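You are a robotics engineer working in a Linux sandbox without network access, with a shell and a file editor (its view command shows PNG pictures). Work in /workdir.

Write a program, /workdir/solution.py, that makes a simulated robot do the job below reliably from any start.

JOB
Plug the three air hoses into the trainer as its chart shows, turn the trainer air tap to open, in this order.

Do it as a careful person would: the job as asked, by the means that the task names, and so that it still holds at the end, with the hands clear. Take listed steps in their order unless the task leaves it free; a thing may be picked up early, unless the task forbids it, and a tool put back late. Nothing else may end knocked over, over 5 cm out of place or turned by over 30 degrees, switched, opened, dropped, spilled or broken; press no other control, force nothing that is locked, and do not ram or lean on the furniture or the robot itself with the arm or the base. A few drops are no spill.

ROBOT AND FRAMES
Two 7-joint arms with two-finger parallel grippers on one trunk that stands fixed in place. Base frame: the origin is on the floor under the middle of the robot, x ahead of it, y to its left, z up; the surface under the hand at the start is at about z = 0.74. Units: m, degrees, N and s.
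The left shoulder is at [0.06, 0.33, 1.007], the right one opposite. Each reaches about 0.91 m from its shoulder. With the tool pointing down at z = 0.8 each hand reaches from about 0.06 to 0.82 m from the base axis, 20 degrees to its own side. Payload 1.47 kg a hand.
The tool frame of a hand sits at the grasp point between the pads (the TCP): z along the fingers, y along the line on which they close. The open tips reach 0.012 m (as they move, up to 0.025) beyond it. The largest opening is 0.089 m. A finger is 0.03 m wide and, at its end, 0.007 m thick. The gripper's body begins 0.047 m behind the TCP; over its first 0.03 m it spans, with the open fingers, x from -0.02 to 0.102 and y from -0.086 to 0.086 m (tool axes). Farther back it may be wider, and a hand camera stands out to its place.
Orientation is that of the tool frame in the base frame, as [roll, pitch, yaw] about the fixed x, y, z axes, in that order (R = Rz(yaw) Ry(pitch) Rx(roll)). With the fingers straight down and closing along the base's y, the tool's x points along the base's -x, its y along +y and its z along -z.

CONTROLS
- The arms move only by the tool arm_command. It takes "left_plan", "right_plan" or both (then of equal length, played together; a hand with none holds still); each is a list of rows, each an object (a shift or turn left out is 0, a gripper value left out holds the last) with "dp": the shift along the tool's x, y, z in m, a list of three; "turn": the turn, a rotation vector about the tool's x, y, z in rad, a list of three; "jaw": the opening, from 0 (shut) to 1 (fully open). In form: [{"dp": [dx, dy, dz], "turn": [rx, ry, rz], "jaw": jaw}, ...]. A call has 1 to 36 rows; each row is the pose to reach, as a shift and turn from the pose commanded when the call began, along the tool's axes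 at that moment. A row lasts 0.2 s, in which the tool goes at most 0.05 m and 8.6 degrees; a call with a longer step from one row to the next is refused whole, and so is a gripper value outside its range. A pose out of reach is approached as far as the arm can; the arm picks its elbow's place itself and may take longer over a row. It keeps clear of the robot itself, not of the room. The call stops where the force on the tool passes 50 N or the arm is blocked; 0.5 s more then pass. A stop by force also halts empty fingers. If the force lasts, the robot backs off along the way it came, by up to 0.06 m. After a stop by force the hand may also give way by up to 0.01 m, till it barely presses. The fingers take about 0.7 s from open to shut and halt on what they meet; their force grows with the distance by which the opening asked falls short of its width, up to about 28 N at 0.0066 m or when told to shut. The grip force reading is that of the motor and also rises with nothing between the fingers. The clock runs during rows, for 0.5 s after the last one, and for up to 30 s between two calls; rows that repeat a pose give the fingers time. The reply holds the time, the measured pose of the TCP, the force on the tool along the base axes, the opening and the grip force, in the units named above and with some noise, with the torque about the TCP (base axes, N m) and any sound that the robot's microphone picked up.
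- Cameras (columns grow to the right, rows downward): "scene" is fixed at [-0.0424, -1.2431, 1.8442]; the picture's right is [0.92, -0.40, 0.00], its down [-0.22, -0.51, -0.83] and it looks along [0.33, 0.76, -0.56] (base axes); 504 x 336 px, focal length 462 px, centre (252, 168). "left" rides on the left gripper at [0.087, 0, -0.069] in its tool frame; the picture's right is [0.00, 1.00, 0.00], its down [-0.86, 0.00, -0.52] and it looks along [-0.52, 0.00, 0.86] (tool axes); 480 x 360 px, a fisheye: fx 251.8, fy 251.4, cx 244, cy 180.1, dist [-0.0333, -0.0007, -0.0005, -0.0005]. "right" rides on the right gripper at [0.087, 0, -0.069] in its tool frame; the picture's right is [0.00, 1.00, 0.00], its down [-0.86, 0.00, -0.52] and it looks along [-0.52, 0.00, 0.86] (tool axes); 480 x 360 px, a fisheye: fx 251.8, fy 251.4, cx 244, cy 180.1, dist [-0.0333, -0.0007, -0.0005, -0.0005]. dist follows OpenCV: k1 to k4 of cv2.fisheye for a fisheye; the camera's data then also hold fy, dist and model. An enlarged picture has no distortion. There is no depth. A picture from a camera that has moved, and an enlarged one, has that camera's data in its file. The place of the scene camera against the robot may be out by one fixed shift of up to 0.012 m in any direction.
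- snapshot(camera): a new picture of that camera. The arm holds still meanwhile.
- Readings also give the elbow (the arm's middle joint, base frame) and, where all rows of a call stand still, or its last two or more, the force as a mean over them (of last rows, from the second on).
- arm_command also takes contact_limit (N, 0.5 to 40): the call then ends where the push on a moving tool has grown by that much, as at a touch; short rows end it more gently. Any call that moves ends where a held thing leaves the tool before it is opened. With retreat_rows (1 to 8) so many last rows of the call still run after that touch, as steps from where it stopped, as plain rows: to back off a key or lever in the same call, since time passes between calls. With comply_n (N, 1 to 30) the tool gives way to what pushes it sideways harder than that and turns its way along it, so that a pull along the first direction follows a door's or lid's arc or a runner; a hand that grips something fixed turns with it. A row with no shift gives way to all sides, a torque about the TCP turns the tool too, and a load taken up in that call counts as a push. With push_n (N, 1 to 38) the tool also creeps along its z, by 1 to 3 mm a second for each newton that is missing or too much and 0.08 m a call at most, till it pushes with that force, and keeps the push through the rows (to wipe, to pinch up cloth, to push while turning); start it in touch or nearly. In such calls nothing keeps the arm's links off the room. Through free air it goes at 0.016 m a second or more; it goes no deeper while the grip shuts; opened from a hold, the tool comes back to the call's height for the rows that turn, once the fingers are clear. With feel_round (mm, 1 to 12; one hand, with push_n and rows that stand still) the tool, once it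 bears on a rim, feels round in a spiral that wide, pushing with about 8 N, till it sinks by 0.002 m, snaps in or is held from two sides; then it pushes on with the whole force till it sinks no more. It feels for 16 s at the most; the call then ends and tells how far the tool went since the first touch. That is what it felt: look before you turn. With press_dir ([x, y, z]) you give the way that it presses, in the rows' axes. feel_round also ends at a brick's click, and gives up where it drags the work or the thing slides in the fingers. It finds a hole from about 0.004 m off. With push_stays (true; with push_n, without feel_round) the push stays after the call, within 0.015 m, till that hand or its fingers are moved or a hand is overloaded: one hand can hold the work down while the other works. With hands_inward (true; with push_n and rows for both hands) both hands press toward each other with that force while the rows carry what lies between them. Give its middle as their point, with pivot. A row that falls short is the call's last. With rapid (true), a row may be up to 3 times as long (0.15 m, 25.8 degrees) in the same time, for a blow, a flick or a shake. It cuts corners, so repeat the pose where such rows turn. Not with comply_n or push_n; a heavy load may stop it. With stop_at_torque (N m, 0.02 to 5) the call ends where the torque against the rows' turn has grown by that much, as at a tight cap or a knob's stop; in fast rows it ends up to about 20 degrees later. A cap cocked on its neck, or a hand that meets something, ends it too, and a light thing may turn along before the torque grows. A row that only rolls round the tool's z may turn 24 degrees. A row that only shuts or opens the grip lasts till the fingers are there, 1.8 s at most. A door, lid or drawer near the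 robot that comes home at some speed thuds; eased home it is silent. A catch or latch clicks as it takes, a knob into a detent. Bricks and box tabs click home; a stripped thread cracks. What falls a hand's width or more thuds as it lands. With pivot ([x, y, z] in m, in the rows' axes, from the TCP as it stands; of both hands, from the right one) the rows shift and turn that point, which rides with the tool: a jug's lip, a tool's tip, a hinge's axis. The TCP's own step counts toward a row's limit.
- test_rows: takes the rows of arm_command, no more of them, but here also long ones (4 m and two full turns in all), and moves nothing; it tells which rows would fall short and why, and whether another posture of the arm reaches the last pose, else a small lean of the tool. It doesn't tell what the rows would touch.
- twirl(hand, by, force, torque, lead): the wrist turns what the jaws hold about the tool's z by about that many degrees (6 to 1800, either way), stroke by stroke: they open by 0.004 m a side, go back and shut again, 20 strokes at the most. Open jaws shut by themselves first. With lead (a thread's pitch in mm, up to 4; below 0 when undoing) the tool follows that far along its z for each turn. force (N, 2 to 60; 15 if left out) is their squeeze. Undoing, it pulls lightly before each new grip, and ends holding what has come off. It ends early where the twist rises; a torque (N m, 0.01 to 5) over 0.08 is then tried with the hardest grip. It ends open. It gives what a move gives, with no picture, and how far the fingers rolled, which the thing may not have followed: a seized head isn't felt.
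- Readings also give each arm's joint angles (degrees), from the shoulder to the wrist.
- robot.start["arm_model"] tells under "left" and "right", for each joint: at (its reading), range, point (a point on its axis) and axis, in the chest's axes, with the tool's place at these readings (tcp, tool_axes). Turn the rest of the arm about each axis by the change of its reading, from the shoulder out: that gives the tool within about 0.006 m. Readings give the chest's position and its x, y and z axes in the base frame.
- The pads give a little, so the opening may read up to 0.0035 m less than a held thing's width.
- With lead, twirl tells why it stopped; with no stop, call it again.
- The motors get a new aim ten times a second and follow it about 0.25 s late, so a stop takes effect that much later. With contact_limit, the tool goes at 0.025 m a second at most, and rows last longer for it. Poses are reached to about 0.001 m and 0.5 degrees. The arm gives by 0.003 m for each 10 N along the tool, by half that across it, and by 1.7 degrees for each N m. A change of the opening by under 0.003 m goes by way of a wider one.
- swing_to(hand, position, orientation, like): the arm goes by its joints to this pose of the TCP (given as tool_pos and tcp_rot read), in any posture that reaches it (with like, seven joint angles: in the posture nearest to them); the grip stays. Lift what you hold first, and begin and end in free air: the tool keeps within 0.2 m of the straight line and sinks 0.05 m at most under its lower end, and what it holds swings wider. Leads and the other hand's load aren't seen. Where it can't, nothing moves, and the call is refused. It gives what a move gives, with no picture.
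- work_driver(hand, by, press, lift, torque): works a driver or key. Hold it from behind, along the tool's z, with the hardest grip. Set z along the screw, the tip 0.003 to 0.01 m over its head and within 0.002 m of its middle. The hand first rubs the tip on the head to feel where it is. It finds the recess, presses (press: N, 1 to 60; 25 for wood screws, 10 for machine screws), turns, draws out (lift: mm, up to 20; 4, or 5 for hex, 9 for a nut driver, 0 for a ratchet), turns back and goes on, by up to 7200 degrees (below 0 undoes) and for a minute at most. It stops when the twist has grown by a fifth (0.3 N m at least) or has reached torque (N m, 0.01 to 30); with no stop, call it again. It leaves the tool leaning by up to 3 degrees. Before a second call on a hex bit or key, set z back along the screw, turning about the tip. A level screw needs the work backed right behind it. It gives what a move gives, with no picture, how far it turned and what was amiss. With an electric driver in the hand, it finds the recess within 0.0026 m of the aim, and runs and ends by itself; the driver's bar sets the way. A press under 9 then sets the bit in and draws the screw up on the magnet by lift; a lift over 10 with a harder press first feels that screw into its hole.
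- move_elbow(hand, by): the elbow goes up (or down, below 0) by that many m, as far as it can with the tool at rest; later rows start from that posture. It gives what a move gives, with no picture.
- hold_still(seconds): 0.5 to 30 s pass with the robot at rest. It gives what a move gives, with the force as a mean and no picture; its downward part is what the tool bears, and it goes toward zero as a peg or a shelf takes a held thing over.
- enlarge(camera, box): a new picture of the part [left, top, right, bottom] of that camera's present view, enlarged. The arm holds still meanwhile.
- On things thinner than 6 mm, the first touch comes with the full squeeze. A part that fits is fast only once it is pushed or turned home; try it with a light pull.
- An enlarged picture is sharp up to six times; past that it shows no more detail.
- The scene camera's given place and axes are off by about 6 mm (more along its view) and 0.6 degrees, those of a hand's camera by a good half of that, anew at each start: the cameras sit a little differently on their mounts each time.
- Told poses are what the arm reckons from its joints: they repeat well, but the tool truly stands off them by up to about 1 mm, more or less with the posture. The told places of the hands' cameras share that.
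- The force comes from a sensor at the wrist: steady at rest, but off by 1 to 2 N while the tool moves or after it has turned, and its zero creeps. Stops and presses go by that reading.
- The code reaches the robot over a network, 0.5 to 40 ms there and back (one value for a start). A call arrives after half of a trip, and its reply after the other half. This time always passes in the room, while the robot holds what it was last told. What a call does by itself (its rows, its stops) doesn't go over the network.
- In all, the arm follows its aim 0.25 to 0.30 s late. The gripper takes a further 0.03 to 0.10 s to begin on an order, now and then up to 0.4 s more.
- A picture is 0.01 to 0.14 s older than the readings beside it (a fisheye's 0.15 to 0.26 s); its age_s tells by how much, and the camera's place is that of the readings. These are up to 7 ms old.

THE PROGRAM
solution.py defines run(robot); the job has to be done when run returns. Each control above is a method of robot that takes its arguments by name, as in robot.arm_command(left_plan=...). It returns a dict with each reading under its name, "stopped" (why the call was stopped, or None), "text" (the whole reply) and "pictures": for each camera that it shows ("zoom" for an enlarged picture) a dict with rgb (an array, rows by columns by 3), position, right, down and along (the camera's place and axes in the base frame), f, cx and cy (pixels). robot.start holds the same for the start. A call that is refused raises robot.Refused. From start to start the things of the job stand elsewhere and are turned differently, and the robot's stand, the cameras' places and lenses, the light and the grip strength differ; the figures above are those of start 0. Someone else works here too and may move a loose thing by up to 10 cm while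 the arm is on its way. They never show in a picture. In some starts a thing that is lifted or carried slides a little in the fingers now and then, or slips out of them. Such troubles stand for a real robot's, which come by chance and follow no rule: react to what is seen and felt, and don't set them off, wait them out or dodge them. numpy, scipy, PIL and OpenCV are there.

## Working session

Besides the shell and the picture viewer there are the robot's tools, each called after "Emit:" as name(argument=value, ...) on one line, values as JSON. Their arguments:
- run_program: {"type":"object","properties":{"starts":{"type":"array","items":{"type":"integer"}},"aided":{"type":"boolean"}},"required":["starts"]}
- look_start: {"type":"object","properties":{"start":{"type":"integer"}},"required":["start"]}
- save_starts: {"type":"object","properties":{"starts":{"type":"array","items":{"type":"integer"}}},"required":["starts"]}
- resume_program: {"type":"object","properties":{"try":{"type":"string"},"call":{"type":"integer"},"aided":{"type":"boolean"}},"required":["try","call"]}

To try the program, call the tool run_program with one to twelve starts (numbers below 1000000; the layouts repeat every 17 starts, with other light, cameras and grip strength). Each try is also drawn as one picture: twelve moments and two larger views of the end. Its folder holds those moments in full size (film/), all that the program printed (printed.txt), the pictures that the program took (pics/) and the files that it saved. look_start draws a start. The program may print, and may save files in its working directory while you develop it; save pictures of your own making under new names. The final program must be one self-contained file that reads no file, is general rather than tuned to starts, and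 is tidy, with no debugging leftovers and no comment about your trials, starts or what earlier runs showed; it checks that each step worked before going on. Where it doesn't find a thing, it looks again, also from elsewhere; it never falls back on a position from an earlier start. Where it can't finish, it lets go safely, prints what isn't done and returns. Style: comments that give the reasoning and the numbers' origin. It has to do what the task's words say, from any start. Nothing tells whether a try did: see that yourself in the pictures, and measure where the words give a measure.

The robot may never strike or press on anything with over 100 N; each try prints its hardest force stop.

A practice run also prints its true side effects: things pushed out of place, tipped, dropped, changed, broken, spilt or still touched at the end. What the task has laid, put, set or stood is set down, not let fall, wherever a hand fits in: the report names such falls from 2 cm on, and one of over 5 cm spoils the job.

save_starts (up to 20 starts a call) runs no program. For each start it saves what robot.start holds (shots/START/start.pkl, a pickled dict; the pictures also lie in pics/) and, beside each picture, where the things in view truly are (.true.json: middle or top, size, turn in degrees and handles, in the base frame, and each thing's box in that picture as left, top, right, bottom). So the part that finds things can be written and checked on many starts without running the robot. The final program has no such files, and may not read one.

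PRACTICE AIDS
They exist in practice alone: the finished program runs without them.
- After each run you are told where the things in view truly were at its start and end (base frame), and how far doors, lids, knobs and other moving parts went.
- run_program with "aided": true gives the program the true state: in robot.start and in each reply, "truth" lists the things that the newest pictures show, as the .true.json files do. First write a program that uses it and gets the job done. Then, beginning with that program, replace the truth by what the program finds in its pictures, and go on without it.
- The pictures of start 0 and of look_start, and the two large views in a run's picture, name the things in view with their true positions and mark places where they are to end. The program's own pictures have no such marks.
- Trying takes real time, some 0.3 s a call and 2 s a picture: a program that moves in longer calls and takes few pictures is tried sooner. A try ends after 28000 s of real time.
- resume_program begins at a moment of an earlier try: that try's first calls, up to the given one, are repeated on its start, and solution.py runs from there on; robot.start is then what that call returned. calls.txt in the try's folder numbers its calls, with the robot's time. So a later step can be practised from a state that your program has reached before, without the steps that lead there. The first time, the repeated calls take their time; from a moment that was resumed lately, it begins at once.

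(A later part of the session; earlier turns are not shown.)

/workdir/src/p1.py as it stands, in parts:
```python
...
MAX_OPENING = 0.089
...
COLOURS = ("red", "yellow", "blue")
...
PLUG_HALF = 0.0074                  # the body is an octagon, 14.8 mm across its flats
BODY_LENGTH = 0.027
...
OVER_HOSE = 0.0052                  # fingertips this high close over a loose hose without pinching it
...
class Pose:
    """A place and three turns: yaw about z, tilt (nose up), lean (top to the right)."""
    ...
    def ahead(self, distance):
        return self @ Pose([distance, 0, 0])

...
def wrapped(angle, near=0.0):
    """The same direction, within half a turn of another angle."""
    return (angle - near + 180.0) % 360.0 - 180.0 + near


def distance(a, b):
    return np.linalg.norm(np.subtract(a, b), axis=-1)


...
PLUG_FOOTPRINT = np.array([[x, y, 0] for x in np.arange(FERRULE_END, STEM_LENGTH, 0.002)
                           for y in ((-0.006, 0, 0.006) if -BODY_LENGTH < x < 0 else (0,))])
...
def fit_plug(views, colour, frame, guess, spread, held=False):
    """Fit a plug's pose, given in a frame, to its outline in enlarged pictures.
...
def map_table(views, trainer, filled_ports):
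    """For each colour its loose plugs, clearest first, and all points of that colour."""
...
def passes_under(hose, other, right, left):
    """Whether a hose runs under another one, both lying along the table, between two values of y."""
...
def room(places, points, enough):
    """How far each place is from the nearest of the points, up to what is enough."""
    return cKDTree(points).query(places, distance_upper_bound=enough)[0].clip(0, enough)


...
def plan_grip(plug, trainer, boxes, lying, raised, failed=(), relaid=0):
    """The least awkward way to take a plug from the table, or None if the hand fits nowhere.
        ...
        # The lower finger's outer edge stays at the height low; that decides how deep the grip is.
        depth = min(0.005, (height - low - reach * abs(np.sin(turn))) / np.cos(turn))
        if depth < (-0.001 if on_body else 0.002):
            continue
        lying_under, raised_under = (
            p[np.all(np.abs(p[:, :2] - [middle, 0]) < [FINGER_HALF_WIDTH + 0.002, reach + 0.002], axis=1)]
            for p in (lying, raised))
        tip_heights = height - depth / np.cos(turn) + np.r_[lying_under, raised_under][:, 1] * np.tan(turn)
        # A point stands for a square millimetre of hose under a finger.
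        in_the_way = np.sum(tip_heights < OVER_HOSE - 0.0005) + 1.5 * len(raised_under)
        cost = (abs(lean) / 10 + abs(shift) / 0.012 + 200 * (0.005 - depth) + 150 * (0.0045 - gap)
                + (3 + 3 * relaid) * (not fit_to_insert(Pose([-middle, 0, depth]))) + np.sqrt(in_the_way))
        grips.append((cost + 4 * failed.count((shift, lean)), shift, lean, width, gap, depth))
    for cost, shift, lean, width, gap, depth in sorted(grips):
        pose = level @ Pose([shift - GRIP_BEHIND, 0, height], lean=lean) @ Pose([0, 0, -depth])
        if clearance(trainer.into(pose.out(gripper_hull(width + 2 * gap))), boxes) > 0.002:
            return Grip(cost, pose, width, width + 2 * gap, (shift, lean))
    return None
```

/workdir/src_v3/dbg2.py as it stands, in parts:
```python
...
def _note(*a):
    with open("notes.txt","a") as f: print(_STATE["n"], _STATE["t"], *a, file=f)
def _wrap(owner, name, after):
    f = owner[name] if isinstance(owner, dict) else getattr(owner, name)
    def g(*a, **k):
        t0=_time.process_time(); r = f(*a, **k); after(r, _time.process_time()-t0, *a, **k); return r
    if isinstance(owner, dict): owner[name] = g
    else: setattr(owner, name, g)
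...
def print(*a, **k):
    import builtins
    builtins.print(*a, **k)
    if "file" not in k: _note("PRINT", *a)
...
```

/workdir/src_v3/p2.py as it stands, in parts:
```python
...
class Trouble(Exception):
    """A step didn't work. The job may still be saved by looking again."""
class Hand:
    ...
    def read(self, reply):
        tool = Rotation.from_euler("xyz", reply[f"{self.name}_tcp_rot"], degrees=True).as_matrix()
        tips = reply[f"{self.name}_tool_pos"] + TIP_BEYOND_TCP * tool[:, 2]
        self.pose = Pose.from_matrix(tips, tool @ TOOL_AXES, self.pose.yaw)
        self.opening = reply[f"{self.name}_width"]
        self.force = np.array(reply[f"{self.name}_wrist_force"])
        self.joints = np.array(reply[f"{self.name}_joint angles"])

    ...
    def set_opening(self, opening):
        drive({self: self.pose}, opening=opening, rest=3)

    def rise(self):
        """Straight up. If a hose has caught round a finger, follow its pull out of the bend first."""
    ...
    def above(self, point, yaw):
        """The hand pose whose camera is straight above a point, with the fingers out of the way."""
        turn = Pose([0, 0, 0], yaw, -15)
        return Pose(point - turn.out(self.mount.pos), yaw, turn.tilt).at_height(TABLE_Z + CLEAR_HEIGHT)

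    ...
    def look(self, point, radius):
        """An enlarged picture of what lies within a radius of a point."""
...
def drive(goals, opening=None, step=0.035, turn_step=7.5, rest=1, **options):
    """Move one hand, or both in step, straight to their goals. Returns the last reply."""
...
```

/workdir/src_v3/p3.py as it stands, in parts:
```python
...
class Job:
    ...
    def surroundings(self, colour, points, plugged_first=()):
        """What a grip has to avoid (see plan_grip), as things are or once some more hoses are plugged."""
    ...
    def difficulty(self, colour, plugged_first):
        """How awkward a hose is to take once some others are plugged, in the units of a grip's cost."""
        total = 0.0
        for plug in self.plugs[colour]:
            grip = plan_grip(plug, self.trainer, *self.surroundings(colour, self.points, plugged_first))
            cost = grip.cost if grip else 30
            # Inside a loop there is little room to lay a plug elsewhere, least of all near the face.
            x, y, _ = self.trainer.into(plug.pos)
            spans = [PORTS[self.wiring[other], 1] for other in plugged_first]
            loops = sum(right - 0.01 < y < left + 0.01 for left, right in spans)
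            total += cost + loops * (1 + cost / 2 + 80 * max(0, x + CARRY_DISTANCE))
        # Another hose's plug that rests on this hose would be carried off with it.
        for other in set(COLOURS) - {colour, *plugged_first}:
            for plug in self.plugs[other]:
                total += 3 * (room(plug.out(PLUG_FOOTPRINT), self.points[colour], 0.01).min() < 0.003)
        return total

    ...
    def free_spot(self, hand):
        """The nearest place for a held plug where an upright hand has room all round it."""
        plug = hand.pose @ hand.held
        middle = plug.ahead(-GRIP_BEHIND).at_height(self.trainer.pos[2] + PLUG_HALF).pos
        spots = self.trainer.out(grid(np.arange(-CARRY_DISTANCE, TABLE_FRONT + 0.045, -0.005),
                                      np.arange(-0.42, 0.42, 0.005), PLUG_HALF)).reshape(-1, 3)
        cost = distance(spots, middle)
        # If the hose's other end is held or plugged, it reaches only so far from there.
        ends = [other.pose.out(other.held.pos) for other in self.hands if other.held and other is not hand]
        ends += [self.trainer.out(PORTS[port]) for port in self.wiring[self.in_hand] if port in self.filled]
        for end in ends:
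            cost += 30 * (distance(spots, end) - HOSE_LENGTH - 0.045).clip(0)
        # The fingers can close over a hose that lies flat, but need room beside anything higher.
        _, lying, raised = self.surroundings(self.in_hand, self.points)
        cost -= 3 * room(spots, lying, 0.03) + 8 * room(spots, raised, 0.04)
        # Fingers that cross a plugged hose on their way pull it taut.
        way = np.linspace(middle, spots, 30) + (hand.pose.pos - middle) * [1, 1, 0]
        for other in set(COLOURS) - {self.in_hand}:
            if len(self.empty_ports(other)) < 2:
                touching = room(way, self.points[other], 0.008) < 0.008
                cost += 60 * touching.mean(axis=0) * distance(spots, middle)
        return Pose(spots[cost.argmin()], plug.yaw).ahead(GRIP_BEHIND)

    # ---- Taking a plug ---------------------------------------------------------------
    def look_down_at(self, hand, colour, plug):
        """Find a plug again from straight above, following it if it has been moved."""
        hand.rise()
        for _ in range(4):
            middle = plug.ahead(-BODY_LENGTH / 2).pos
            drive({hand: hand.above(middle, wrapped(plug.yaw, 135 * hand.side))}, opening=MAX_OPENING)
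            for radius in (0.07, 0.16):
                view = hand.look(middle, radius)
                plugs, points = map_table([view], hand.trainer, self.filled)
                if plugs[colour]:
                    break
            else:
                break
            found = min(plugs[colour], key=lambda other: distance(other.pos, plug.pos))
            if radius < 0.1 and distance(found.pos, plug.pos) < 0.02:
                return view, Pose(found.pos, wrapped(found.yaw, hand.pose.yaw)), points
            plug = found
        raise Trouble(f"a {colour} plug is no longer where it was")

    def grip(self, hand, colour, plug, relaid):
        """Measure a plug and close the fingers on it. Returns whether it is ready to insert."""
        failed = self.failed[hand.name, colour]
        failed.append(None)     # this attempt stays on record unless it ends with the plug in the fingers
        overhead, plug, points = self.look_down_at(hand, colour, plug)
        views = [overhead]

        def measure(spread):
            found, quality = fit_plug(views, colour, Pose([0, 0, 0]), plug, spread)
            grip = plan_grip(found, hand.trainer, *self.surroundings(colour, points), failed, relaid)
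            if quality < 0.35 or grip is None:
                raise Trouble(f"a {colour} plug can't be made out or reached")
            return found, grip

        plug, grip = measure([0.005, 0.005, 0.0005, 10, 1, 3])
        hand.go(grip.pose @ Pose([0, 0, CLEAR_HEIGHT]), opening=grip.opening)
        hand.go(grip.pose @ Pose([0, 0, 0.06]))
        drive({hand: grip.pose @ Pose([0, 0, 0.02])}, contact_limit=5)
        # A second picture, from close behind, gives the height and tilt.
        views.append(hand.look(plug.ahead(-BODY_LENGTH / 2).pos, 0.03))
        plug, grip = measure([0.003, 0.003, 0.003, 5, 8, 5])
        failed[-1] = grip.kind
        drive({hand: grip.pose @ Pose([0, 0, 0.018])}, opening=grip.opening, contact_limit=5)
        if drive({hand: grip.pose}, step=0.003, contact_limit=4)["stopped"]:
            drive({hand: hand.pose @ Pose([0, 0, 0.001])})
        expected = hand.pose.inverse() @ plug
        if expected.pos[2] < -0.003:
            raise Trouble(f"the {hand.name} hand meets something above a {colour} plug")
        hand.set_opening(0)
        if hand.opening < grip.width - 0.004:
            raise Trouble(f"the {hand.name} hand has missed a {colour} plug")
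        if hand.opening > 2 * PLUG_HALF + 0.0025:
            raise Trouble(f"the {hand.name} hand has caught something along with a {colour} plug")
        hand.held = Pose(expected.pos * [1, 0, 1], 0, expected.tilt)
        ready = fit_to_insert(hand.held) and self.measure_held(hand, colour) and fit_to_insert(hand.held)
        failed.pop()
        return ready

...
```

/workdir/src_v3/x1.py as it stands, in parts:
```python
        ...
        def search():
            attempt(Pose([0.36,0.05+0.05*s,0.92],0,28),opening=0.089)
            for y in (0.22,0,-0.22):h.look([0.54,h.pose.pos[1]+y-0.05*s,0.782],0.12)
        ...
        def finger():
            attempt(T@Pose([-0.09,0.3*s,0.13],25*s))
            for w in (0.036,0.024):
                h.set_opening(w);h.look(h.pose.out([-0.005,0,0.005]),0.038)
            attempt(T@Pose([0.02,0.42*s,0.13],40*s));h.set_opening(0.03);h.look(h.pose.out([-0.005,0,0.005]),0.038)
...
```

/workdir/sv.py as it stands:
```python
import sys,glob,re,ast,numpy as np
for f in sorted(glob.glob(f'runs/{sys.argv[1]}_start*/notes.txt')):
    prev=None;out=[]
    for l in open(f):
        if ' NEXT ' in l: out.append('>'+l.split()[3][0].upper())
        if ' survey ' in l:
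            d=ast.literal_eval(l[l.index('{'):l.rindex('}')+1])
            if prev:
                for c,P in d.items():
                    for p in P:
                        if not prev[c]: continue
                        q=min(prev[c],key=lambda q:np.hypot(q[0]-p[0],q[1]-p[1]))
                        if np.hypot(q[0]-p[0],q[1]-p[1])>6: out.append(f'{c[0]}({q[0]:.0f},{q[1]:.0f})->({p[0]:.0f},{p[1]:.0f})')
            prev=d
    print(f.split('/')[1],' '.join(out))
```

```bash
cd /workdir && python3 - <<'E'
def sub(s,a,b):
    assert s.count(a)==1,(s.count(a),a)
    return s.replace(a,b)
p='src/p1.py'
s=open(p).read()
s=sub(s,'''        # A point stands for a square millimetre of hose under a finger.
        in_the_way = np.sum(tip_heights < OVER_HOSE - 0.0005) + 1.5 * len(raised_under)
''','''        # A point stands for a square millimetre of hose. Between the pads it is worst: it may be pinched.
        in_the_way = (np.sum(tip_heights < OVER_HOSE - 0.0005) + len(raised_under)
                      + 3 * np.sum(np.abs(raised_under[:, 1]) < width / 2 + gap + 0.001))
''')
open(p,'w').write(s)
p='src/p2.py'
s=open(p).read()
s=sub(s,'''        self.force = np.array''','''        self.squeeze = reply[f"{self.name}_grip_force"]
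        self.force = np.array''')
open(p,'w').write(s)
p='src/p3.py'
s=open(p).read()
s=sub(s,'''        # Another hose's plug that rests on this hose would be carried off with it.
        for other in set(COLOURS) - {colour, *plugged_first}:
            for plug in self.plugs[other]:
                total += 3 * (room(plug.out(PLUG_FOOTPRINT), self.points[colour], 0.01).min() < 0.003)
''','''        # A plug or another hose that rests on this hose would be dragged along with it.
        for other in set(COLOURS) - {colour, *plugged_first}:
            for plug in self.plugs[other]:
                total += 3 * (room(plug.out(PLUG_FOOTPRINT), self.points[colour], 0.01).min() < 0.003)
            ends = sorted(plug.pos[1] for plug in self.plugs[colour] + self.plugs[other])
            if len(ends) == 4:
                total += 4 * passes_under(self.points[colour], self.points[other], *ends[1:3])
''')
s=sub(s,'''        way = np.linspace(middle, spots, 30) + (hand.pose.pos - middle) * [1, 1, 0]
''','''        way = np.linspace(middle, spots, 40) + (hand.pose.pos - middle) * [1, 1, 0]
''')
s=sub(s,'''                touching = room(way, self.points[other], 0.008) < 0.008
                cost += 60 * touching.mean(axis=0) * distance(spots, middle)
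''','''                cost += 0.2 * (room(way, self.points[other], 0.003).min(axis=0) < 0.002)
''')
a=s.index("    def look_down_at"); b=s.index("    def grip(self")
s=s[:a]+'''    def look_down_at(self, hand, colour, plug):
        """Find a plug again from straight above, following it if it has been moved."""
        hand.rise()
        for _ in range(4):
            middle = plug.ahead(-BODY_LENGTH / 2).pos
            drive({hand: hand.above(middle, wrapped(plug.yaw, 135 * hand.side))}, opening=MAX_OPENING)
            close, wide = (hand.look(middle, radius) for radius in (0.07, 0.16))
            plugs, points = map_table([close], hand.trainer, self.filled)
            plugs_around, points_around = map_table([wide], hand.trainer, self.filled)
            # Hoses that hang in the air show out of place in the survey, but not from here.
            for other, new in points_around.items():
                old = self.points[other]
                self.points[other] = np.r_[old[distance(old, middle) > 0.13], new[distance(new, middle) < 0.14]]
            candidates = plugs[colour] or plugs_around[colour]
            if not candidates:
                break
            found = min(candidates, key=lambda other: distance(other.pos, plug.pos))
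            if plugs[colour] and distance(found.pos, plug.pos) < 0.02:
                return close, Pose(found.pos, wrapped(found.yaw, hand.pose.yaw)), points
            plug = found
        raise Trouble(f"a {colour} plug is no longer where it was")

'''+s[b:]
s=sub(s,'''        def measure(spread):
            found, quality = fit_plug(views, colour, Pose([0, 0, 0]), plug, spread)
            grip = plan_grip(found, hand.trainer, *self.surroundings(colour, points), failed, relaid)
''','''        def measure(spread, planned=None):
            found, quality = fit_plug(views, colour, Pose([0, 0, 0]), plug, spread)
            grip = plan_grip(found, hand.trainer, *self.surroundings(colour, points), failed, relaid) or planned
''')
s=sub(s,"measure([0.003, 0.003, 0.003, 5, 8, 5])","measure([0.003, 0.003, 0.003, 5, 8, 5], grip)")
s=sub(s,'''        hand.set_opening(0)
        if hand.opening < grip.width - 0.004:
            raise Trouble(f"the {hand.name} hand has missed a {colour} plug")
        if hand.opening > 2 * PLUG_HALF + 0.0025:
            raise Trouble(f"the {hand.name} hand has caught something along with a {colour} plug")
''','''        # Stopping just short of the plug finds a hose that is caught beside it without crushing it.
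        hand.set_opening(grip.width + 0.0015)
        if hand.squeeze > 2.5:
            raise Trouble(f"the {hand.name} hand has caught something along with a {colour} plug")
        hand.set_opening(0)
        if hand.opening < grip.width - 0.004:
            raise Trouble(f"the {hand.name} hand has missed a {colour} plug")
''')
open(p,'w').write(s)
E
cat >> src/dbg2.py <<'E'
_wrap(Hand, "set_opening", lambda r, t, h, w: round(w, 4) in (0.0163, 0.0085) and _note("  soft", h.opening, h.squeeze))
E
cat > sm.py <<'E'
import sys,glob,re
import numpy as np
soft=[];gaps=[]
for f in sorted(sum((glob.glob(f'runs/{b}_start*/notes.txt') for b in sys.argv[1:]),[])):
    out=[];k=0
    for l in open(f):
        w=l.split()
        if w[2]=='NEXT': out.append('>'+w[3][0].upper())
        if w[2]=='grip': g=re.search(r"\(([\d.]+), \((\S+), (\S+)\), \S+, 'tip', ([\d.]+)",l)
        if w[2]=='soft':
            soft.append(float(w[4])); out.append(f"{float(g[1]):.0f}"+(f"({float(g[2])*1e3:.0f},{g[3]})" if float(g[1])>3 else ''))
        if w[2]=='SPOT': out.append('spot')
        if w[2]=='PRINT': out.append('!'+w[0])
        if w[2]=='GAP': gaps.append((float(w[4].strip('[,')),float(w[-1])))
        if 'push_n' in l and ("push_n': 18" not in l or ' snap ' not in l): out.append('push'+w[4][:2]+('s' if ' snap ' in l else '-'))
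    n=int(f.split('/')[1].split('start')[1]);print(n,f'L{n%17}',' '.join(out))
print('soft',np.sort(soft)[-6:],'gaps',np.sort([g for g,q in gaps])[[0,1,2,3,4,5,-1]],'q',np.sort([q for g,q in gaps])[:5])
E
./mk.sh
```

```text
1313 solution.py
```

Emit:
run_program(starts=[167,184,201,175,192,177,181,198,183,173,174,179])

```text
start 167: the program ran to its end; ended at 681 s after 426 calls; force stops 0; side effects: none; picture: runs/030_start167/film.png
truly, at the start (base frame, m): blue air hose middle [0.368, 0.02, 0.743]; blue hose plug middle [0.378, 0.259, 0.747], turned -3.0 degrees; blue hose plug middle [0.355, -0.219, 0.747], turned -3.0 degrees; red air hose middle [0.43, 0.137, 0.743]; red hose plug middle [0.422, 0.375, 0.747], turned 1.0 degrees; red hose plug middle [0.432, -0.1, 0.747], turned -6.0 degrees; yellow air hose middle [0.432, -0.026, 0.744]; yellow hose plug middle [0.448, 0.209, 0.747], turned 7.0 degrees; yellow hose plug middle [0.4, -0.262, 0.747], turned -1.0 degrees; trainer air tap middle [0.526, 0.275, 0.828], turned to -0.0 degrees (shut 0.0, open 90.0)
truly, at the end (base frame, m): blue air hose middle [0.351, 0.156, 0.76]; blue hose plug middle [0.474, 0.238, 0.782], turned -90.0 degrees; blue hose plug middle [0.474, 0.07, 0.782], turned 90.0 degrees; red air hose middle [0.421, -0.011, 0.76]; red hose plug middle [0.474, 0.125, 0.782], turned -90.0 degrees; red hose plug middle [0.474, -0.085, 0.782], turned 90.0 degrees; yellow air hose middle [0.358, -0.089, 0.758]; yellow hose plug middle [0.474, 0.015, 0.782], turned -90.0 degrees; yellow hose plug middle [0.474, -0.185, 0.782], turned 90.0 degrees; trainer air tap middle [0.526, 0.275, 0.828], turned to 89.5 degrees (shut 0.0, open 90.0); blue valve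 middle [0.333, -0.608, 0.771], turned -90.0 degrees; red valve middle [0.437, -0.608, 0.771], turned -90.0 degrees; blue valve middle [0.333, -0.658, 0.771], turned -90.0 degrees; blanking block middle [0.437, -0.658, 0.761], turned -90.0 degrees; valve board middle [0.385, -0.658, 0.744], turned -90.0 degrees; red valve middle [0.437, -0.708, 0.771], turned -90.0 degrees
truly, parts that move: trainer air tap turns from 0 (shut) to 90 (open) degrees: -0 at the start, -0 to 89.5 on the way, 89.5 at the end; gauge needle turns from 0 (shut) to 243 (open) degrees: -0 at the start, -0 to -0 on the way, -0 at the end
Looking again: the plug has slipped out of the left hand.

start 184: the program ran to its end; ended at 575 s after 356 calls; force stops 0; side effects: none; picture: runs/030_start184/film.png
truly, at the start (base frame, m): blue air hose middle [0.368, 0.02, 0.743]; blue hose plug middle [0.378, 0.259, 0.747], turned -3.0 degrees; blue hose plug middle [0.355, -0.219, 0.747], turned -3.0 degrees; red air hose middle [0.43, 0.137, 0.743]; red hose plug middle [0.422, 0.375, 0.747], turned 1.0 degrees; red hose plug middle [0.432, -0.1, 0.747], turned -6.0 degrees; yellow air hose middle [0.432, -0.026, 0.744]; yellow hose plug middle [0.448, 0.209, 0.747], turned 7.0 degrees; yellow hose plug middle [0.4, -0.262, 0.747], turned -1.0 degrees; trainer air tap middle [0.526, 0.275, 0.828], turned to -0.0 degrees (shut 0.0, open 90.0)
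truly, at the end (base frame, m): blue air hose middle [0.352, 0.156, 0.759]; blue hose plug middle [0.474, 0.238, 0.782], turned -90.0 degrees; blue hose plug middle [0.474, 0.07, 0.782], turned 90.0 degrees; red air hose middle [0.423, -0.008, 0.76]; red hose plug middle [0.474, 0.125, 0.782], turned -90.0 degrees; red hose plug middle [0.474, -0.085, 0.782], turned 90.0 degrees; yellow air hose middle [0.357, -0.086, 0.758]; yellow hose plug middle [0.474, 0.015, 0.782], turned -90.0 degrees; yellow hose plug middle [0.474, -0.185, 0.782], turned 90.0 degrees; trainer air tap middle [0.526, 0.275, 0.828], turned to 90.0 degrees (shut 0.0, open 90.0); blue valve middle [0.333, -0.608, 0.771], turned -90.0 degrees; red valve middle [0.437, -0.608, 0.771], turned -90.0 degrees; blue valve middle [0.333, -0.658, 0.771], turned -90.0 degrees; blanking block middle [0.437, -0.658, 0.761], turned -90.0 degrees; valve board middle [0.385, -0.658, 0.744], turned -90.0 degrees; red valve middle [0.437, -0.708, 0.771], turned -90.0 degrees
truly, parts that move: trainer air tap turns from 0 (shut) to 90 (open) degrees: -0 at the start, -0 to 90 on the way, 90 at the end; gauge needle turns from 0 (shut) to 243 (open) degrees: -0 at the start, -0 to -0 on the way, -0 at the end

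start 201: the program ran to its end; ended at 533 s after 335 calls; force stops 0; side effects: none; picture: runs/030_start201/film.png
truly, at the start (base frame, m): blue air hose middle [0.368, 0.02, 0.743]; blue hose plug middle [0.378, 0.259, 0.747], turned -3.0 degrees; blue hose plug middle [0.355, -0.219, 0.747], turned -3.0 degrees; red air hose middle [0.43, 0.137, 0.743]; red hose plug middle [0.422, 0.375, 0.747], turned 1.0 degrees; red hose plug middle [0.432, -0.1, 0.747], turned -6.0 degrees; yellow air hose middle [0.432, -0.026, 0.744]; yellow hose plug middle [0.449, 0.208, 0.747], turned 7.0 degrees; yellow hose plug middle [0.4, -0.262, 0.747], turned -1.0 degrees; trainer air tap middle [0.526, 0.275, 0.828], turned to -0.0 degrees (shut 0.0, open 90.0)
truly, at the end (base frame, m): blue air hose middle [0.351, 0.156, 0.76]; blue hose plug middle [0.474, 0.238, 0.782], turned -90.0 degrees; blue hose plug middle [0.474, 0.07, 0.782], turned 90.0 degrees; red air hose middle [0.422, -0.007, 0.76]; red hose plug middle [0.474, 0.125, 0.782], turned -90.0 degrees; red hose plug middle [0.474, -0.085, 0.782], turned 91.0 degrees; yellow air hose middle [0.357, -0.082, 0.758]; yellow hose plug middle [0.474, 0.015, 0.782], turned -90.0 degrees; yellow hose plug middle [0.474, -0.185, 0.782], turned 90.0 degrees; trainer air tap middle [0.526, 0.275, 0.828], turned to 90.0 degrees (shut 0.0, open 90.0); blue valve middle [0.333, -0.608, 0.771], turned -90.0 degrees; red valve middle [0.437, -0.608, 0.771], turned -90.0 degrees; blue valve middle [0.333, -0.658, 0.771], turned -90.0 degrees; blanking block middle [0.437, -0.658, 0.761], turned -90.0 degrees; valve board middle [0.385, -0.658, 0.744], turned -90.0 degrees; red valve middle [0.437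, -0.708, 0.771], turned -90.0 degrees
truly, parts that move: trainer air tap turns from 0 (shut) to 90 (open) degrees: -0 at the start, -0 to 90 on the way, 90 at the end; gauge needle turns from 0 (shut) to 243 (open) degrees: -0 at the start, -0 to -0 on the way, -0 at the end

start 175: the program ran to its end; ended at 606 s after 364 calls; force stops 0; side effects: none; picture: runs/030_start175/film.png
truly, at the start (base frame, m): blue air hose middle [0.477, 0.208, 0.743]; blue hose plug middle [0.445, 0.444, 0.747], turned 7.0 degrees; blue hose plug middle [0.507, -0.03, 0.747], turned 7.0 degrees; red air hose middle [0.587, -0.024, 0.743]; red hose plug middle [0.58, 0.215, 0.747], turned 1.0 degrees; red hose plug middle [0.591, -0.263, 0.747], turned 1.0 degrees; yellow air hose middle [0.475, -0.049, 0.743]; yellow hose plug middle [0.487, 0.19, 0.748], turned -4.0 degrees; yellow hose plug middle [0.462, -0.288, 0.747], turned -3.0 degrees; trainer air tap middle [0.676, 0.275, 0.828], turned to -0.0 degrees (shut 0.0, open 90.0)
truly, at the end (base frame, m): blue air hose middle [0.523, 0.116, 0.759]; blue hose plug middle [0.624, 0.238, 0.782], turned -89.0 degrees; blue hose plug middle [0.624, 0.07, 0.782], turned 91.0 degrees; red air hose middle [0.577, 0.006, 0.756]; red hose plug middle [0.624, 0.125, 0.782], turned -90.0 degrees; red hose plug middle [0.624, -0.085, 0.783], turned 91.0 degrees; yellow air hose middle [0.504, -0.084, 0.76]; yellow hose plug middle [0.624, 0.015, 0.782], turned -89.0 degrees; yellow hose plug middle [0.624, -0.185, 0.783], turned 91.0 degrees; trainer air tap middle [0.676, 0.275, 0.828], turned to 90.0 degrees (shut 0.0, open 90.0); blue valve middle [0.483, -0.608, 0.771], turned -90.0 degrees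; blue valve middle [0.483, -0.658, 0.771], turned -90.0 degrees; red valve middle [0.587, -0.608, 0.771], turned -90.0 degrees; valve board middle [0.535, -0.658, 0.744], turned -90.0 degrees
truly, parts that move: trainer air tap turns from 0 (shut) to 90 (open) degrees: -0 at the start, -0 to 90 on the way, 90 at the end; gauge needle turns from 0 (shut) to 243 (open) degrees: -0 at the start, -0 to -0 on the way, -0 at the end

start 192: the program ran to its end; ended at 579 s after 360 calls; force stops 0; side effects: none; picture: runs/030_start192/film.png
truly, at the start (base frame, m): blue air hose middle [0.477, 0.208, 0.743]; blue hose plug middle [0.445, 0.445, 0.747], turned 7.0 degrees; blue hose plug middle [0.507, -0.029, 0.747], turned 7.0 degrees; red air hose middle [0.587, -0.024, 0.743]; red hose plug middle [0.58, 0.215, 0.747], turned 1.0 degrees; red hose plug middle [0.591, -0.263, 0.747], turned 1.0 degrees; yellow air hose middle [0.475, -0.049, 0.743]; yellow hose plug middle [0.487, 0.19, 0.748], turned -4.0 degrees; yellow hose plug middle [0.462, -0.287, 0.747], turned -3.0 degrees; trainer air tap middle [0.676, 0.275, 0.828], turned to -0.0 degrees (shut 0.0, open 90.0)
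truly, at the end (base frame, m): blue air hose middle [0.503, 0.145, 0.759]; blue hose plug middle [0.624, 0.238, 0.782], turned -89.0 degrees; blue hose plug middle [0.624, 0.07, 0.782], turned 90.0 degrees; red air hose middle [0.578, 0.005, 0.756]; red hose plug middle [0.624, 0.125, 0.782], turned -90.0 degrees; red hose plug middle [0.624, -0.085, 0.783], turned 91.0 degrees; yellow air hose middle [0.526, -0.043, 0.763]; yellow hose plug middle [0.624, 0.015, 0.782], turned -90.0 degrees; yellow hose plug middle [0.624, -0.185, 0.782], turned 90.0 degrees; trainer air tap middle [0.676, 0.275, 0.828], turned to 89.6 degrees (shut 0.0, open 90.0); blue valve middle [0.483, -0.608, 0.771], turned -90.0 degrees; blue valve middle [0.483, -0.658, 0.771], turned -90.0 degrees; red valve middle [0.587, -0.608, 0.771], turned -90.0 degrees; valve board middle [0.535, -0.658, 0.744], turned -90.0 degrees
truly, parts that move: trainer air tap turns from 0 (shut) to 90 (open) degrees: -0 at the start, -0 to 89.6 on the way, 89.6 at the end; gauge needle turns from 0 (shut) to 243 (open) degrees: -0 at the start, -0 to -0 on the way, -0 at the end

start 177: the program ran to its end; ended at 520 s after 335 calls; force stops 0; side effects: none; picture: runs/030_start177/film.png
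truly, at the start (base frame, m): blue air hose middle [0.328, 0.03, 0.743]; blue hose plug middle [0.319, 0.269, 0.747], turned -1.0 degrees; blue hose plug middle [0.316, -0.207, 0.747], turned -9.0 degrees; red air hose middle [0.375, 0.108, 0.743]; red hose plug middle [0.345, 0.345, 0.747], turned 7.0 degrees; red hose plug middle [0.402, -0.13, 0.747], turned 7.0 degrees; yellow air hose middle [0.313, -0.043, 0.744]; yellow hose plug middle [0.273, 0.19, 0.747], turned 7.0 degrees; yellow hose plug middle [0.356, -0.275, 0.747], turned 2.0 degrees; trainer air tap middle [0.476, 0.275, 0.828], turned to -0.0 degrees (shut 0.0, open 90.0)
truly, at the end (base frame, m): blue air hose middle [0.302, 0.158, 0.759]; blue hose plug middle [0.424, 0.238, 0.782], turned -90.0 degrees; blue hose plug middle [0.424, 0.07, 0.783], turned 91.0 degrees; red air hose middle [0.31, 0.01, 0.757]; red hose plug middle [0.424, 0.125, 0.782], turned -90.0 degrees; red hose plug middle [0.424, -0.085, 0.782], turned 91.0 degrees; yellow air hose middle [0.305, -0.077, 0.76]; yellow hose plug middle [0.424, 0.015, 0.782], turned -90.0 degrees; yellow hose plug middle [0.424, -0.185, 0.782], turned 90.0 degrees; trainer air tap middle [0.476, 0.275, 0.828], turned to 89.7 degrees (shut 0.0, open 90.0); red valve middle [0.387, -0.608, 0.771], turned -90.0 degrees; blue valve middle [0.283, -0.608, 0.771], turned -90.0 degrees; blanking block middle [0.387, -0.658, 0.761], turned -90.0 degrees; blue valve middle [0.283, -0.658, 0.771], turned -90.0 degrees; valve board middle [0.335, -0.658, 0.744], turned -90.0 degrees; red valve middle [0.387, -0.708, 0.771], turned -90.0 degrees
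truly, parts that move: trainer air tap turns from 0 (shut) to 90 (open) degrees: -0 at the start, -0 to 89.7 on the way, 89.7 at the end; gauge needle turns from 0 (shut) to 243 (open) degrees: -0 at the start, -0 to -0 on the way, -0 at the end

start 181: the program ran to its end; ended at 574 s after 358 calls; force stops 0; side effects: none; picture: runs/030_start181/film.png
truly, at the start (base frame, m): blue air hose middle [0.57, 0.129, 0.743]; blue hose plug middle [0.551, 0.365, 0.747], turned 7.0 degrees; blue hose plug middle [0.6, -0.107, 0.747], turned 6.0 degrees; red air hose middle [0.551, 0.014, 0.745]; red hose plug middle [0.555, 0.245, 0.747], turned 15.0 degrees; red hose plug middle [0.595, -0.207, 0.747], turned 32.0 degrees; yellow air hose middle [0.51, -0.019, 0.743]; yellow hose plug middle [0.487, 0.219, 0.747], turned 5.0 degrees; yellow hose plug middle [0.532, -0.257, 0.747], turned 5.0 degrees; trainer air tap middle [0.676, 0.275, 0.828], turned to -0.0 degrees (shut 0.0, open 90.0)
truly, at the end (base frame, m): blue air hose middle [0.536, 0.106, 0.758]; blue hose plug middle [0.624, 0.238, 0.782], turned -90.0 degrees; blue hose plug middle [0.624, 0.07, 0.782], turned 91.0 degrees; red air hose middle [0.55, -0.001, 0.764]; red hose plug middle [0.624, 0.124, 0.782], turned -88.0 degrees; red hose plug middle [0.624, -0.085, 0.782], turned 88.0 degrees; yellow air hose middle [0.504, -0.083, 0.762]; yellow hose plug middle [0.624, 0.015, 0.783], turned -89.0 degrees; yellow hose plug middle [0.624, -0.185, 0.783], turned 91.0 degrees; trainer air tap middle [0.676, 0.275, 0.828], turned to 89.6 degrees (shut 0.0, open 90.0); blue valve middle [0.483, -0.608, 0.771], turned -90.0 degrees; blue valve middle [0.483, -0.658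, 0.771], turned -90.0 degrees; red valve middle [0.587, -0.608, 0.771], turned -90.0 degrees; valve board middle [0.535, -0.658, 0.744], turned -90.0 degrees
truly, parts that move: trainer air tap turns from 0 (shut) to 90 (open) degrees: -0 at the start, -0 to 89.6 on the way, 89.6 at the end; gauge needle turns from 0 (shut) to 243 (open) degrees: -0 at the start, -0 to -0 on the way, -0 at the end

start 198: the program ran to its end; ended at 619 s after 369 calls; force stops 0; side effects: none; picture: runs/030_start198/film.png
truly, at the start (base frame, m): blue air hose middle [0.57, 0.129, 0.743]; blue hose plug middle [0.551, 0.365, 0.747], turned 7.0 degrees; blue hose plug middle [0.6, -0.107, 0.747], turned 6.0 degrees; red air hose middle [0.551, 0.014, 0.745]; red hose plug middle [0.555, 0.245, 0.747], turned 15.0 degrees; red hose plug middle [0.595, -0.207, 0.747], turned 32.0 degrees; yellow air hose middle [0.51, -0.019, 0.743]; yellow hose plug middle [0.487, 0.219, 0.747], turned 5.0 degrees; yellow hose plug middle [0.532, -0.257, 0.747], turned 5.0 degrees; trainer air tap middle [0.676, 0.275, 0.828], turned to -0.0 degrees (shut 0.0, open 90.0)
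truly, at the end (base frame, m): blue air hose middle [0.518, 0.121, 0.76]; blue hose plug middle [0.624, 0.238, 0.782], turned -90.0 degrees; blue hose plug middle [0.624, 0.07, 0.782], turned 90.0 degrees; red air hose middle [0.543, 0.008, 0.768]; red hose plug middle [0.624, 0.125, 0.782], turned -89.0 degrees; red hose plug middle [0.624, -0.085, 0.782], turned 88.0 degrees; yellow air hose middle [0.504, -0.086, 0.763]; yellow hose plug middle [0.624, 0.015, 0.783], turned -89.0 degrees; yellow hose plug middle [0.624, -0.185, 0.782], turned 91.0 degrees; trainer air tap middle [0.676, 0.275, 0.828], turned to 89.7 degrees (shut 0.0, open 90.0); blue valve middle [0.483, -0.608, 0.771], turned -90.0 degrees; blue valve middle [0.483, -0.658, 0.771], turned -90.0 degrees; red valve middle [0.587, -0.608, 0.771], turned -90.0 degrees
truly, parts that move: trainer air tap turns from 0 (shut) to 90 (open) degrees: -0 at the start, -0 to 89.7 on the way, 89.7 at the end; gauge needle turns from 0 (shut) to 243 (open) degrees: -0 at the start, -0 to -0 on the way, -0 at the end

start 183: the program ran to its end; ended at 557 s after 358 calls; force stops 0; side effects: none; picture: runs/030_start183/film.png
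truly, at the start (base frame, m): blue air hose middle [0.481, 0.144, 0.743]; blue hose plug middle [0.493, 0.382, 0.747], turned -1.0 degrees; blue hose plug middle [0.428, -0.086, 0.747], turned -21.0 degrees; red air hose middle [0.533, 0.035, 0.745]; red hose plug middle [0.55, 0.273, 0.747], turned -3.0 degrees; red hose plug middle [0.47, -0.191, 0.747], turned -29.0 degrees; yellow air hose middle [0.493, -0.127, 0.743]; yellow hose plug middle [0.496, 0.11, 0.747], turned 6.0 degrees; yellow hose plug middle [0.483, -0.364, 0.747], turned -1.0 degrees; trainer air tap middle [0.626, 0.225, 0.828], turned to -0.0 degrees (shut 0.0, open 90.0)
truly, at the end (base frame, m): blue air hose middle [0.499, 0.053, 0.762]; blue hose plug middle [0.574, 0.188, 0.782], turned -90.0 degrees; blue hose plug middle [0.574, 0.02, 0.782], turned 91.0 degrees; red air hose middle [0.473, -0.027, 0.757]; red hose plug middle [0.574, 0.075, 0.783], turned -91.0 degrees; red hose plug middle [0.574, -0.135, 0.782], turned 92.0 degrees; yellow air hose middle [0.455, -0.137, 0.759]; yellow hose plug middle [0.574, -0.035, 0.782], turned -89.0 degrees; yellow hose plug middle [0.574, -0.235, 0.783], turned 91.0 degrees; trainer air tap middle [0.626, 0.225, 0.828], turned to 90.0 degrees (shut 0.0, open 90.0); blue valve middle [0.433, -0.658, 0.771], turned -90.0 degrees; order parts tray middle [0.318, 0.76, 0.904], turned -90.0 degrees; red valve middle [0.537, -0.658, 0.771], turned -90.0 degrees; blue valve middle [0.433, -0.708, 0.771], turned -90.0 degrees
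truly, parts that move: trainer air tap turns from 0 (shut) to 90 (open) degrees: -0 at the start, -0 to 90 on the way, 90 at the end; gauge needle turns from 0 (shut) to 243 (open) degrees: -0 at the start, -0 to -0 on the way, -0 at the end

start 173: the program ran to its end; ended at 517 s after 336 calls; force stops 0; side effects: none; picture: runs/030_start173/film.png
truly, at the start (base frame, m): blue air hose middle [0.326, 0.184, 0.744]; blue hose plug middle [0.278, 0.417, 0.747], turned 6.0 degrees; blue hose plug middle [0.355, -0.049, 0.747], turned -5.0 degrees; red air hose middle [0.382, 0.027, 0.743]; red hose plug middle [0.384, 0.265, 0.747], turned -1.0 degrees; red hose plug middle [0.378, -0.212, 0.747], turned -1.0 degrees; yellow air hose middle [0.326, -0.006, 0.743]; yellow hose plug middle [0.343, 0.23, 0.747], turned 2.0 degrees; yellow hose plug middle [0.3, -0.243, 0.747], turned -5.0 degrees; trainer air tap middle [0.476, 0.275, 0.828], turned to -0.0 degrees (shut 0.0, open 90.0)
truly, at the end (base frame, m): blue air hose middle [0.301, 0.155, 0.76]; blue hose plug middle [0.424, 0.238, 0.782], turned -90.0 degrees; blue hose plug middle [0.424, 0.07, 0.783], turned 91.0 degrees; red air hose middle [0.374, -0.01, 0.759]; red hose plug middle [0.424, 0.125, 0.782], turned -90.0 degrees; red hose plug middle [0.424, -0.085, 0.782], turned 91.0 degrees; yellow air hose middle [0.33, -0.095, 0.758]; yellow hose plug middle [0.424, 0.015, 0.783], turned -90.0 degrees; yellow hose plug middle [0.424, -0.185, 0.782], turned 91.0 degrees; trainer air tap middle [0.476, 0.275, 0.828], turned to 89.4 degrees (shut 0.0, open 90.0); red valve middle [0.387, -0.608, 0.771], turned -90.0 degrees; blue valve middle [0.283, -0.608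, 0.771], turned -90.0 degrees; blanking block middle [0.387, -0.658, 0.761], turned -90.0 degrees; blue valve middle [0.283, -0.658, 0.771], turned -90.0 degrees; valve board middle [0.335, -0.658, 0.744], turned -90.0 degrees; red valve middle [0.387, -0.708, 0.771], turned -90.0 degrees
truly, parts that move: trainer air tap turns from 0 (shut) to 90 (open) degrees: -0 at the start, -0 to 89.4 on the way, 89.4 at the end; gauge needle turns from 0 (shut) to 243 (open) degrees: -0 at the start, -0 to -0 on the way, -0 at the end

start 174: the program ran to its end; ended at 590 s after 378 calls; force stops 0; side effects: none; picture: runs/030_start174/film.png
truly, at the start (base frame, m): blue air hose middle [0.413, 0.121, 0.743]; blue hose plug middle [0.43, 0.359, 0.747], turned -4.0 degrees; blue hose plug middle [0.394, -0.118, 0.747], turned -4.0 degrees; red air hose middle [0.39, -0.08, 0.743]; red hose plug middle [0.396, 0.159, 0.747], turned -2.0 degrees; red hose plug middle [0.381, -0.319, 0.747], turned -2.0 degrees; yellow air hose middle [0.309, -0.167, 0.743]; yellow hose plug middle [0.292, 0.071, 0.747], turned 4.0 degrees; yellow hose plug middle [0.324, -0.406, 0.747], turned 4.0 degrees; trainer air tap middle [0.476, 0.175, 0.828], turned to -0.0 degrees (shut 0.0, open 90.0)
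truly, at the end (base frame, m): blue air hose middle [0.321, 0.032, 0.764]; blue hose plug middle [0.424, 0.138, 0.782], turned -90.0 degrees; blue hose plug middle [0.424, -0.03, 0.782], turned 91.0 degrees; red air hose middle [0.309, -0.094, 0.759]; red hose plug middle [0.424, 0.025, 0.782], turned -90.0 degrees; red hose plug middle [0.424, -0.185, 0.782], turned 91.0 degrees; yellow air hose middle [0.304, -0.184, 0.76]; yellow hose plug middle [0.424, -0.085, 0.782], turned -89.0 degrees; yellow hose plug middle [0.424, -0.285, 0.783], turned 91.0 degrees; trainer air tap middle [0.476, 0.175, 0.828], turned to 89.8 degrees (shut 0.0, open 90.0); order parts tray middle [0.168, 0.71, 0.904], turned -90.0 degrees; red valve middle [0.387, -0.708, 0.771], turned -90.0 degrees; blue valve middle [0.283, -0.708, 0.771], turned -90.0 degrees
truly, parts that move: trainer air tap turns from 0 (shut) to 90 (open) degrees: -0 at the start, -0 to 89.8 on the way, 89.8 at the end; gauge needle turns from 0 (shut) to 243 (open) degrees: -0 at the start, -0 to -0 on the way, -0 at the end

start 179: the program ran to its end; ended at 536 s after 334 calls; force stops 0; side effects: none; picture: runs/030_start179/film.png
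truly, at the start (base frame, m): blue air hose middle [0.501, 0.155, 0.744]; blue hose plug middle [0.53, 0.392, 0.747], turned -8.0 degrees; blue hose plug middle [0.472, -0.08, 0.747], turned -9.0 degrees; red air hose middle [0.507, 0.064, 0.744]; red hose plug middle [0.538, 0.3, 0.747], turned -10.0 degrees; red hose plug middle [0.477, -0.172, 0.747], turned -13.0 degrees; yellow air hose middle [0.444, -0.055, 0.743]; yellow hose plug middle [0.448, 0.184, 0.747], turned -1.0 degrees; yellow hose plug middle [0.437, -0.294, 0.747], turned -1.0 degrees; trainer air tap middle [0.626, 0.275, 0.828], turned to -0.0 degrees (shut 0.0, open 90.0)
truly, at the end (base frame, m): blue air hose middle [0.532, 0.127, 0.756]; blue hose plug middle [0.574, 0.238, 0.782], turned -90.0 degrees; blue hose plug middle [0.574, 0.07, 0.783], turned 91.0 degrees; red air hose middle [0.521, -0.009, 0.76]; red hose plug middle [0.574, 0.125, 0.782], turned -90.0 degrees; red hose plug middle [0.574, -0.085, 0.783], turned 91.0 degrees; yellow air hose middle [0.454, -0.084, 0.76]; yellow hose plug middle [0.574, 0.015, 0.782], turned -89.0 degrees; yellow hose plug middle [0.574, -0.185, 0.782], turned 90.0 degrees; trainer air tap middle [0.626, 0.275, 0.828], turned to 89.9 degrees (shut 0.0, open 90.0); blue valve middle [0.433, -0.608, 0.771], turned -90.0 degrees; blue valve middle [0.433, -0.658, 0.771], turned -90.0 degrees; red valve middle [0.537, -0.608, 0.771], turned -90.0 degrees; valve board middle [0.485, -0.658, 0.744], turned -90.0 degrees; blanking block middle [0.537, -0.658, 0.761], turned -90.0 degrees
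truly, parts that move: trainer air tap turns from 0 (shut) to 90 (open) degrees: -0 at the start, -0 to 89.9 on the way, 89.9 at the end; gauge needle turns from 0 (shut) to 243 (open) degrees: -0 at the start, -0 to -0 on the way, -0 at the end
```

```bash
cd /workdir && python3 sm.py 030; python3 sv.py 030 | cut -c1-200
```

```text
167 L14 >Y 3 spot 1 0 >R 1 0 >B 0 0 !287 spot >B 0 0
173 L3 >R 1 1 >Y 0 0 >B 18(0,0) 0
174 L4 >R 2 spot 0 1 >B 2 spot 0 0 >Y 0 0
175 L5 >R 1 0 >B 0 0 push18- push22s >Y 10(-23,0) spot 0 0
177 L7 >R 2 0 >Y 0 0 >B 0 0
179 L9 >B 0 0 >R 1 0 >Y 0 0
181 L11 >R 2 0 >B 8(24,20) spot 0 0 >Y 0 0
183 L13 >B 0 0 >R 2 spot 0 0 >Y 1 0
184 L14 >Y 3 spot 0 0 >R 1 0 >B 0 0
192 L5 >R 1 0 >Y 0 0 >B 4(14,0) spot 0 0
198 L11 >R 2 1 >B 8(24,20) spot 0 0 >Y 0 0 push18- push22s
201 L14 >Y 2 0 >R 1 0 >B 0 0
soft [0.2 0.2 0.2 0.2 0.4 0.5] gaps [-6.9 -5.5 -1.8 -1.7 -1.7 -1.7  0.1] q [0.69 0.71 0.76 0.78 0.79]
030_start167 >Y b(-105,197)->(-108,204) >R b(-108,204)->(-106,197) >B b(-106,197)->(-109,190) b(-131,-301)->(-126,-313) >B
030_start173 >R >Y b(-157,360)->(-157,348) b(-81,-130)->(-64,-151) >B
030_start174 >R >B >Y
030_start175 >R >B y(-148,134)->(-128,44) >Y
030_start177 >R >Y >B
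030_start179 >B r(-44,246)->(-47,238) >R >Y
030_start181 >R >B >Y
030_start183 >B y(-92,106)->(-81,92) >R y(-81,92)->(-126,80) >Y
030_start184 >Y >R >B
030_start192 >R >Y >B
030_start198 >R >B >Y
030_start201 >Y >R >B
```

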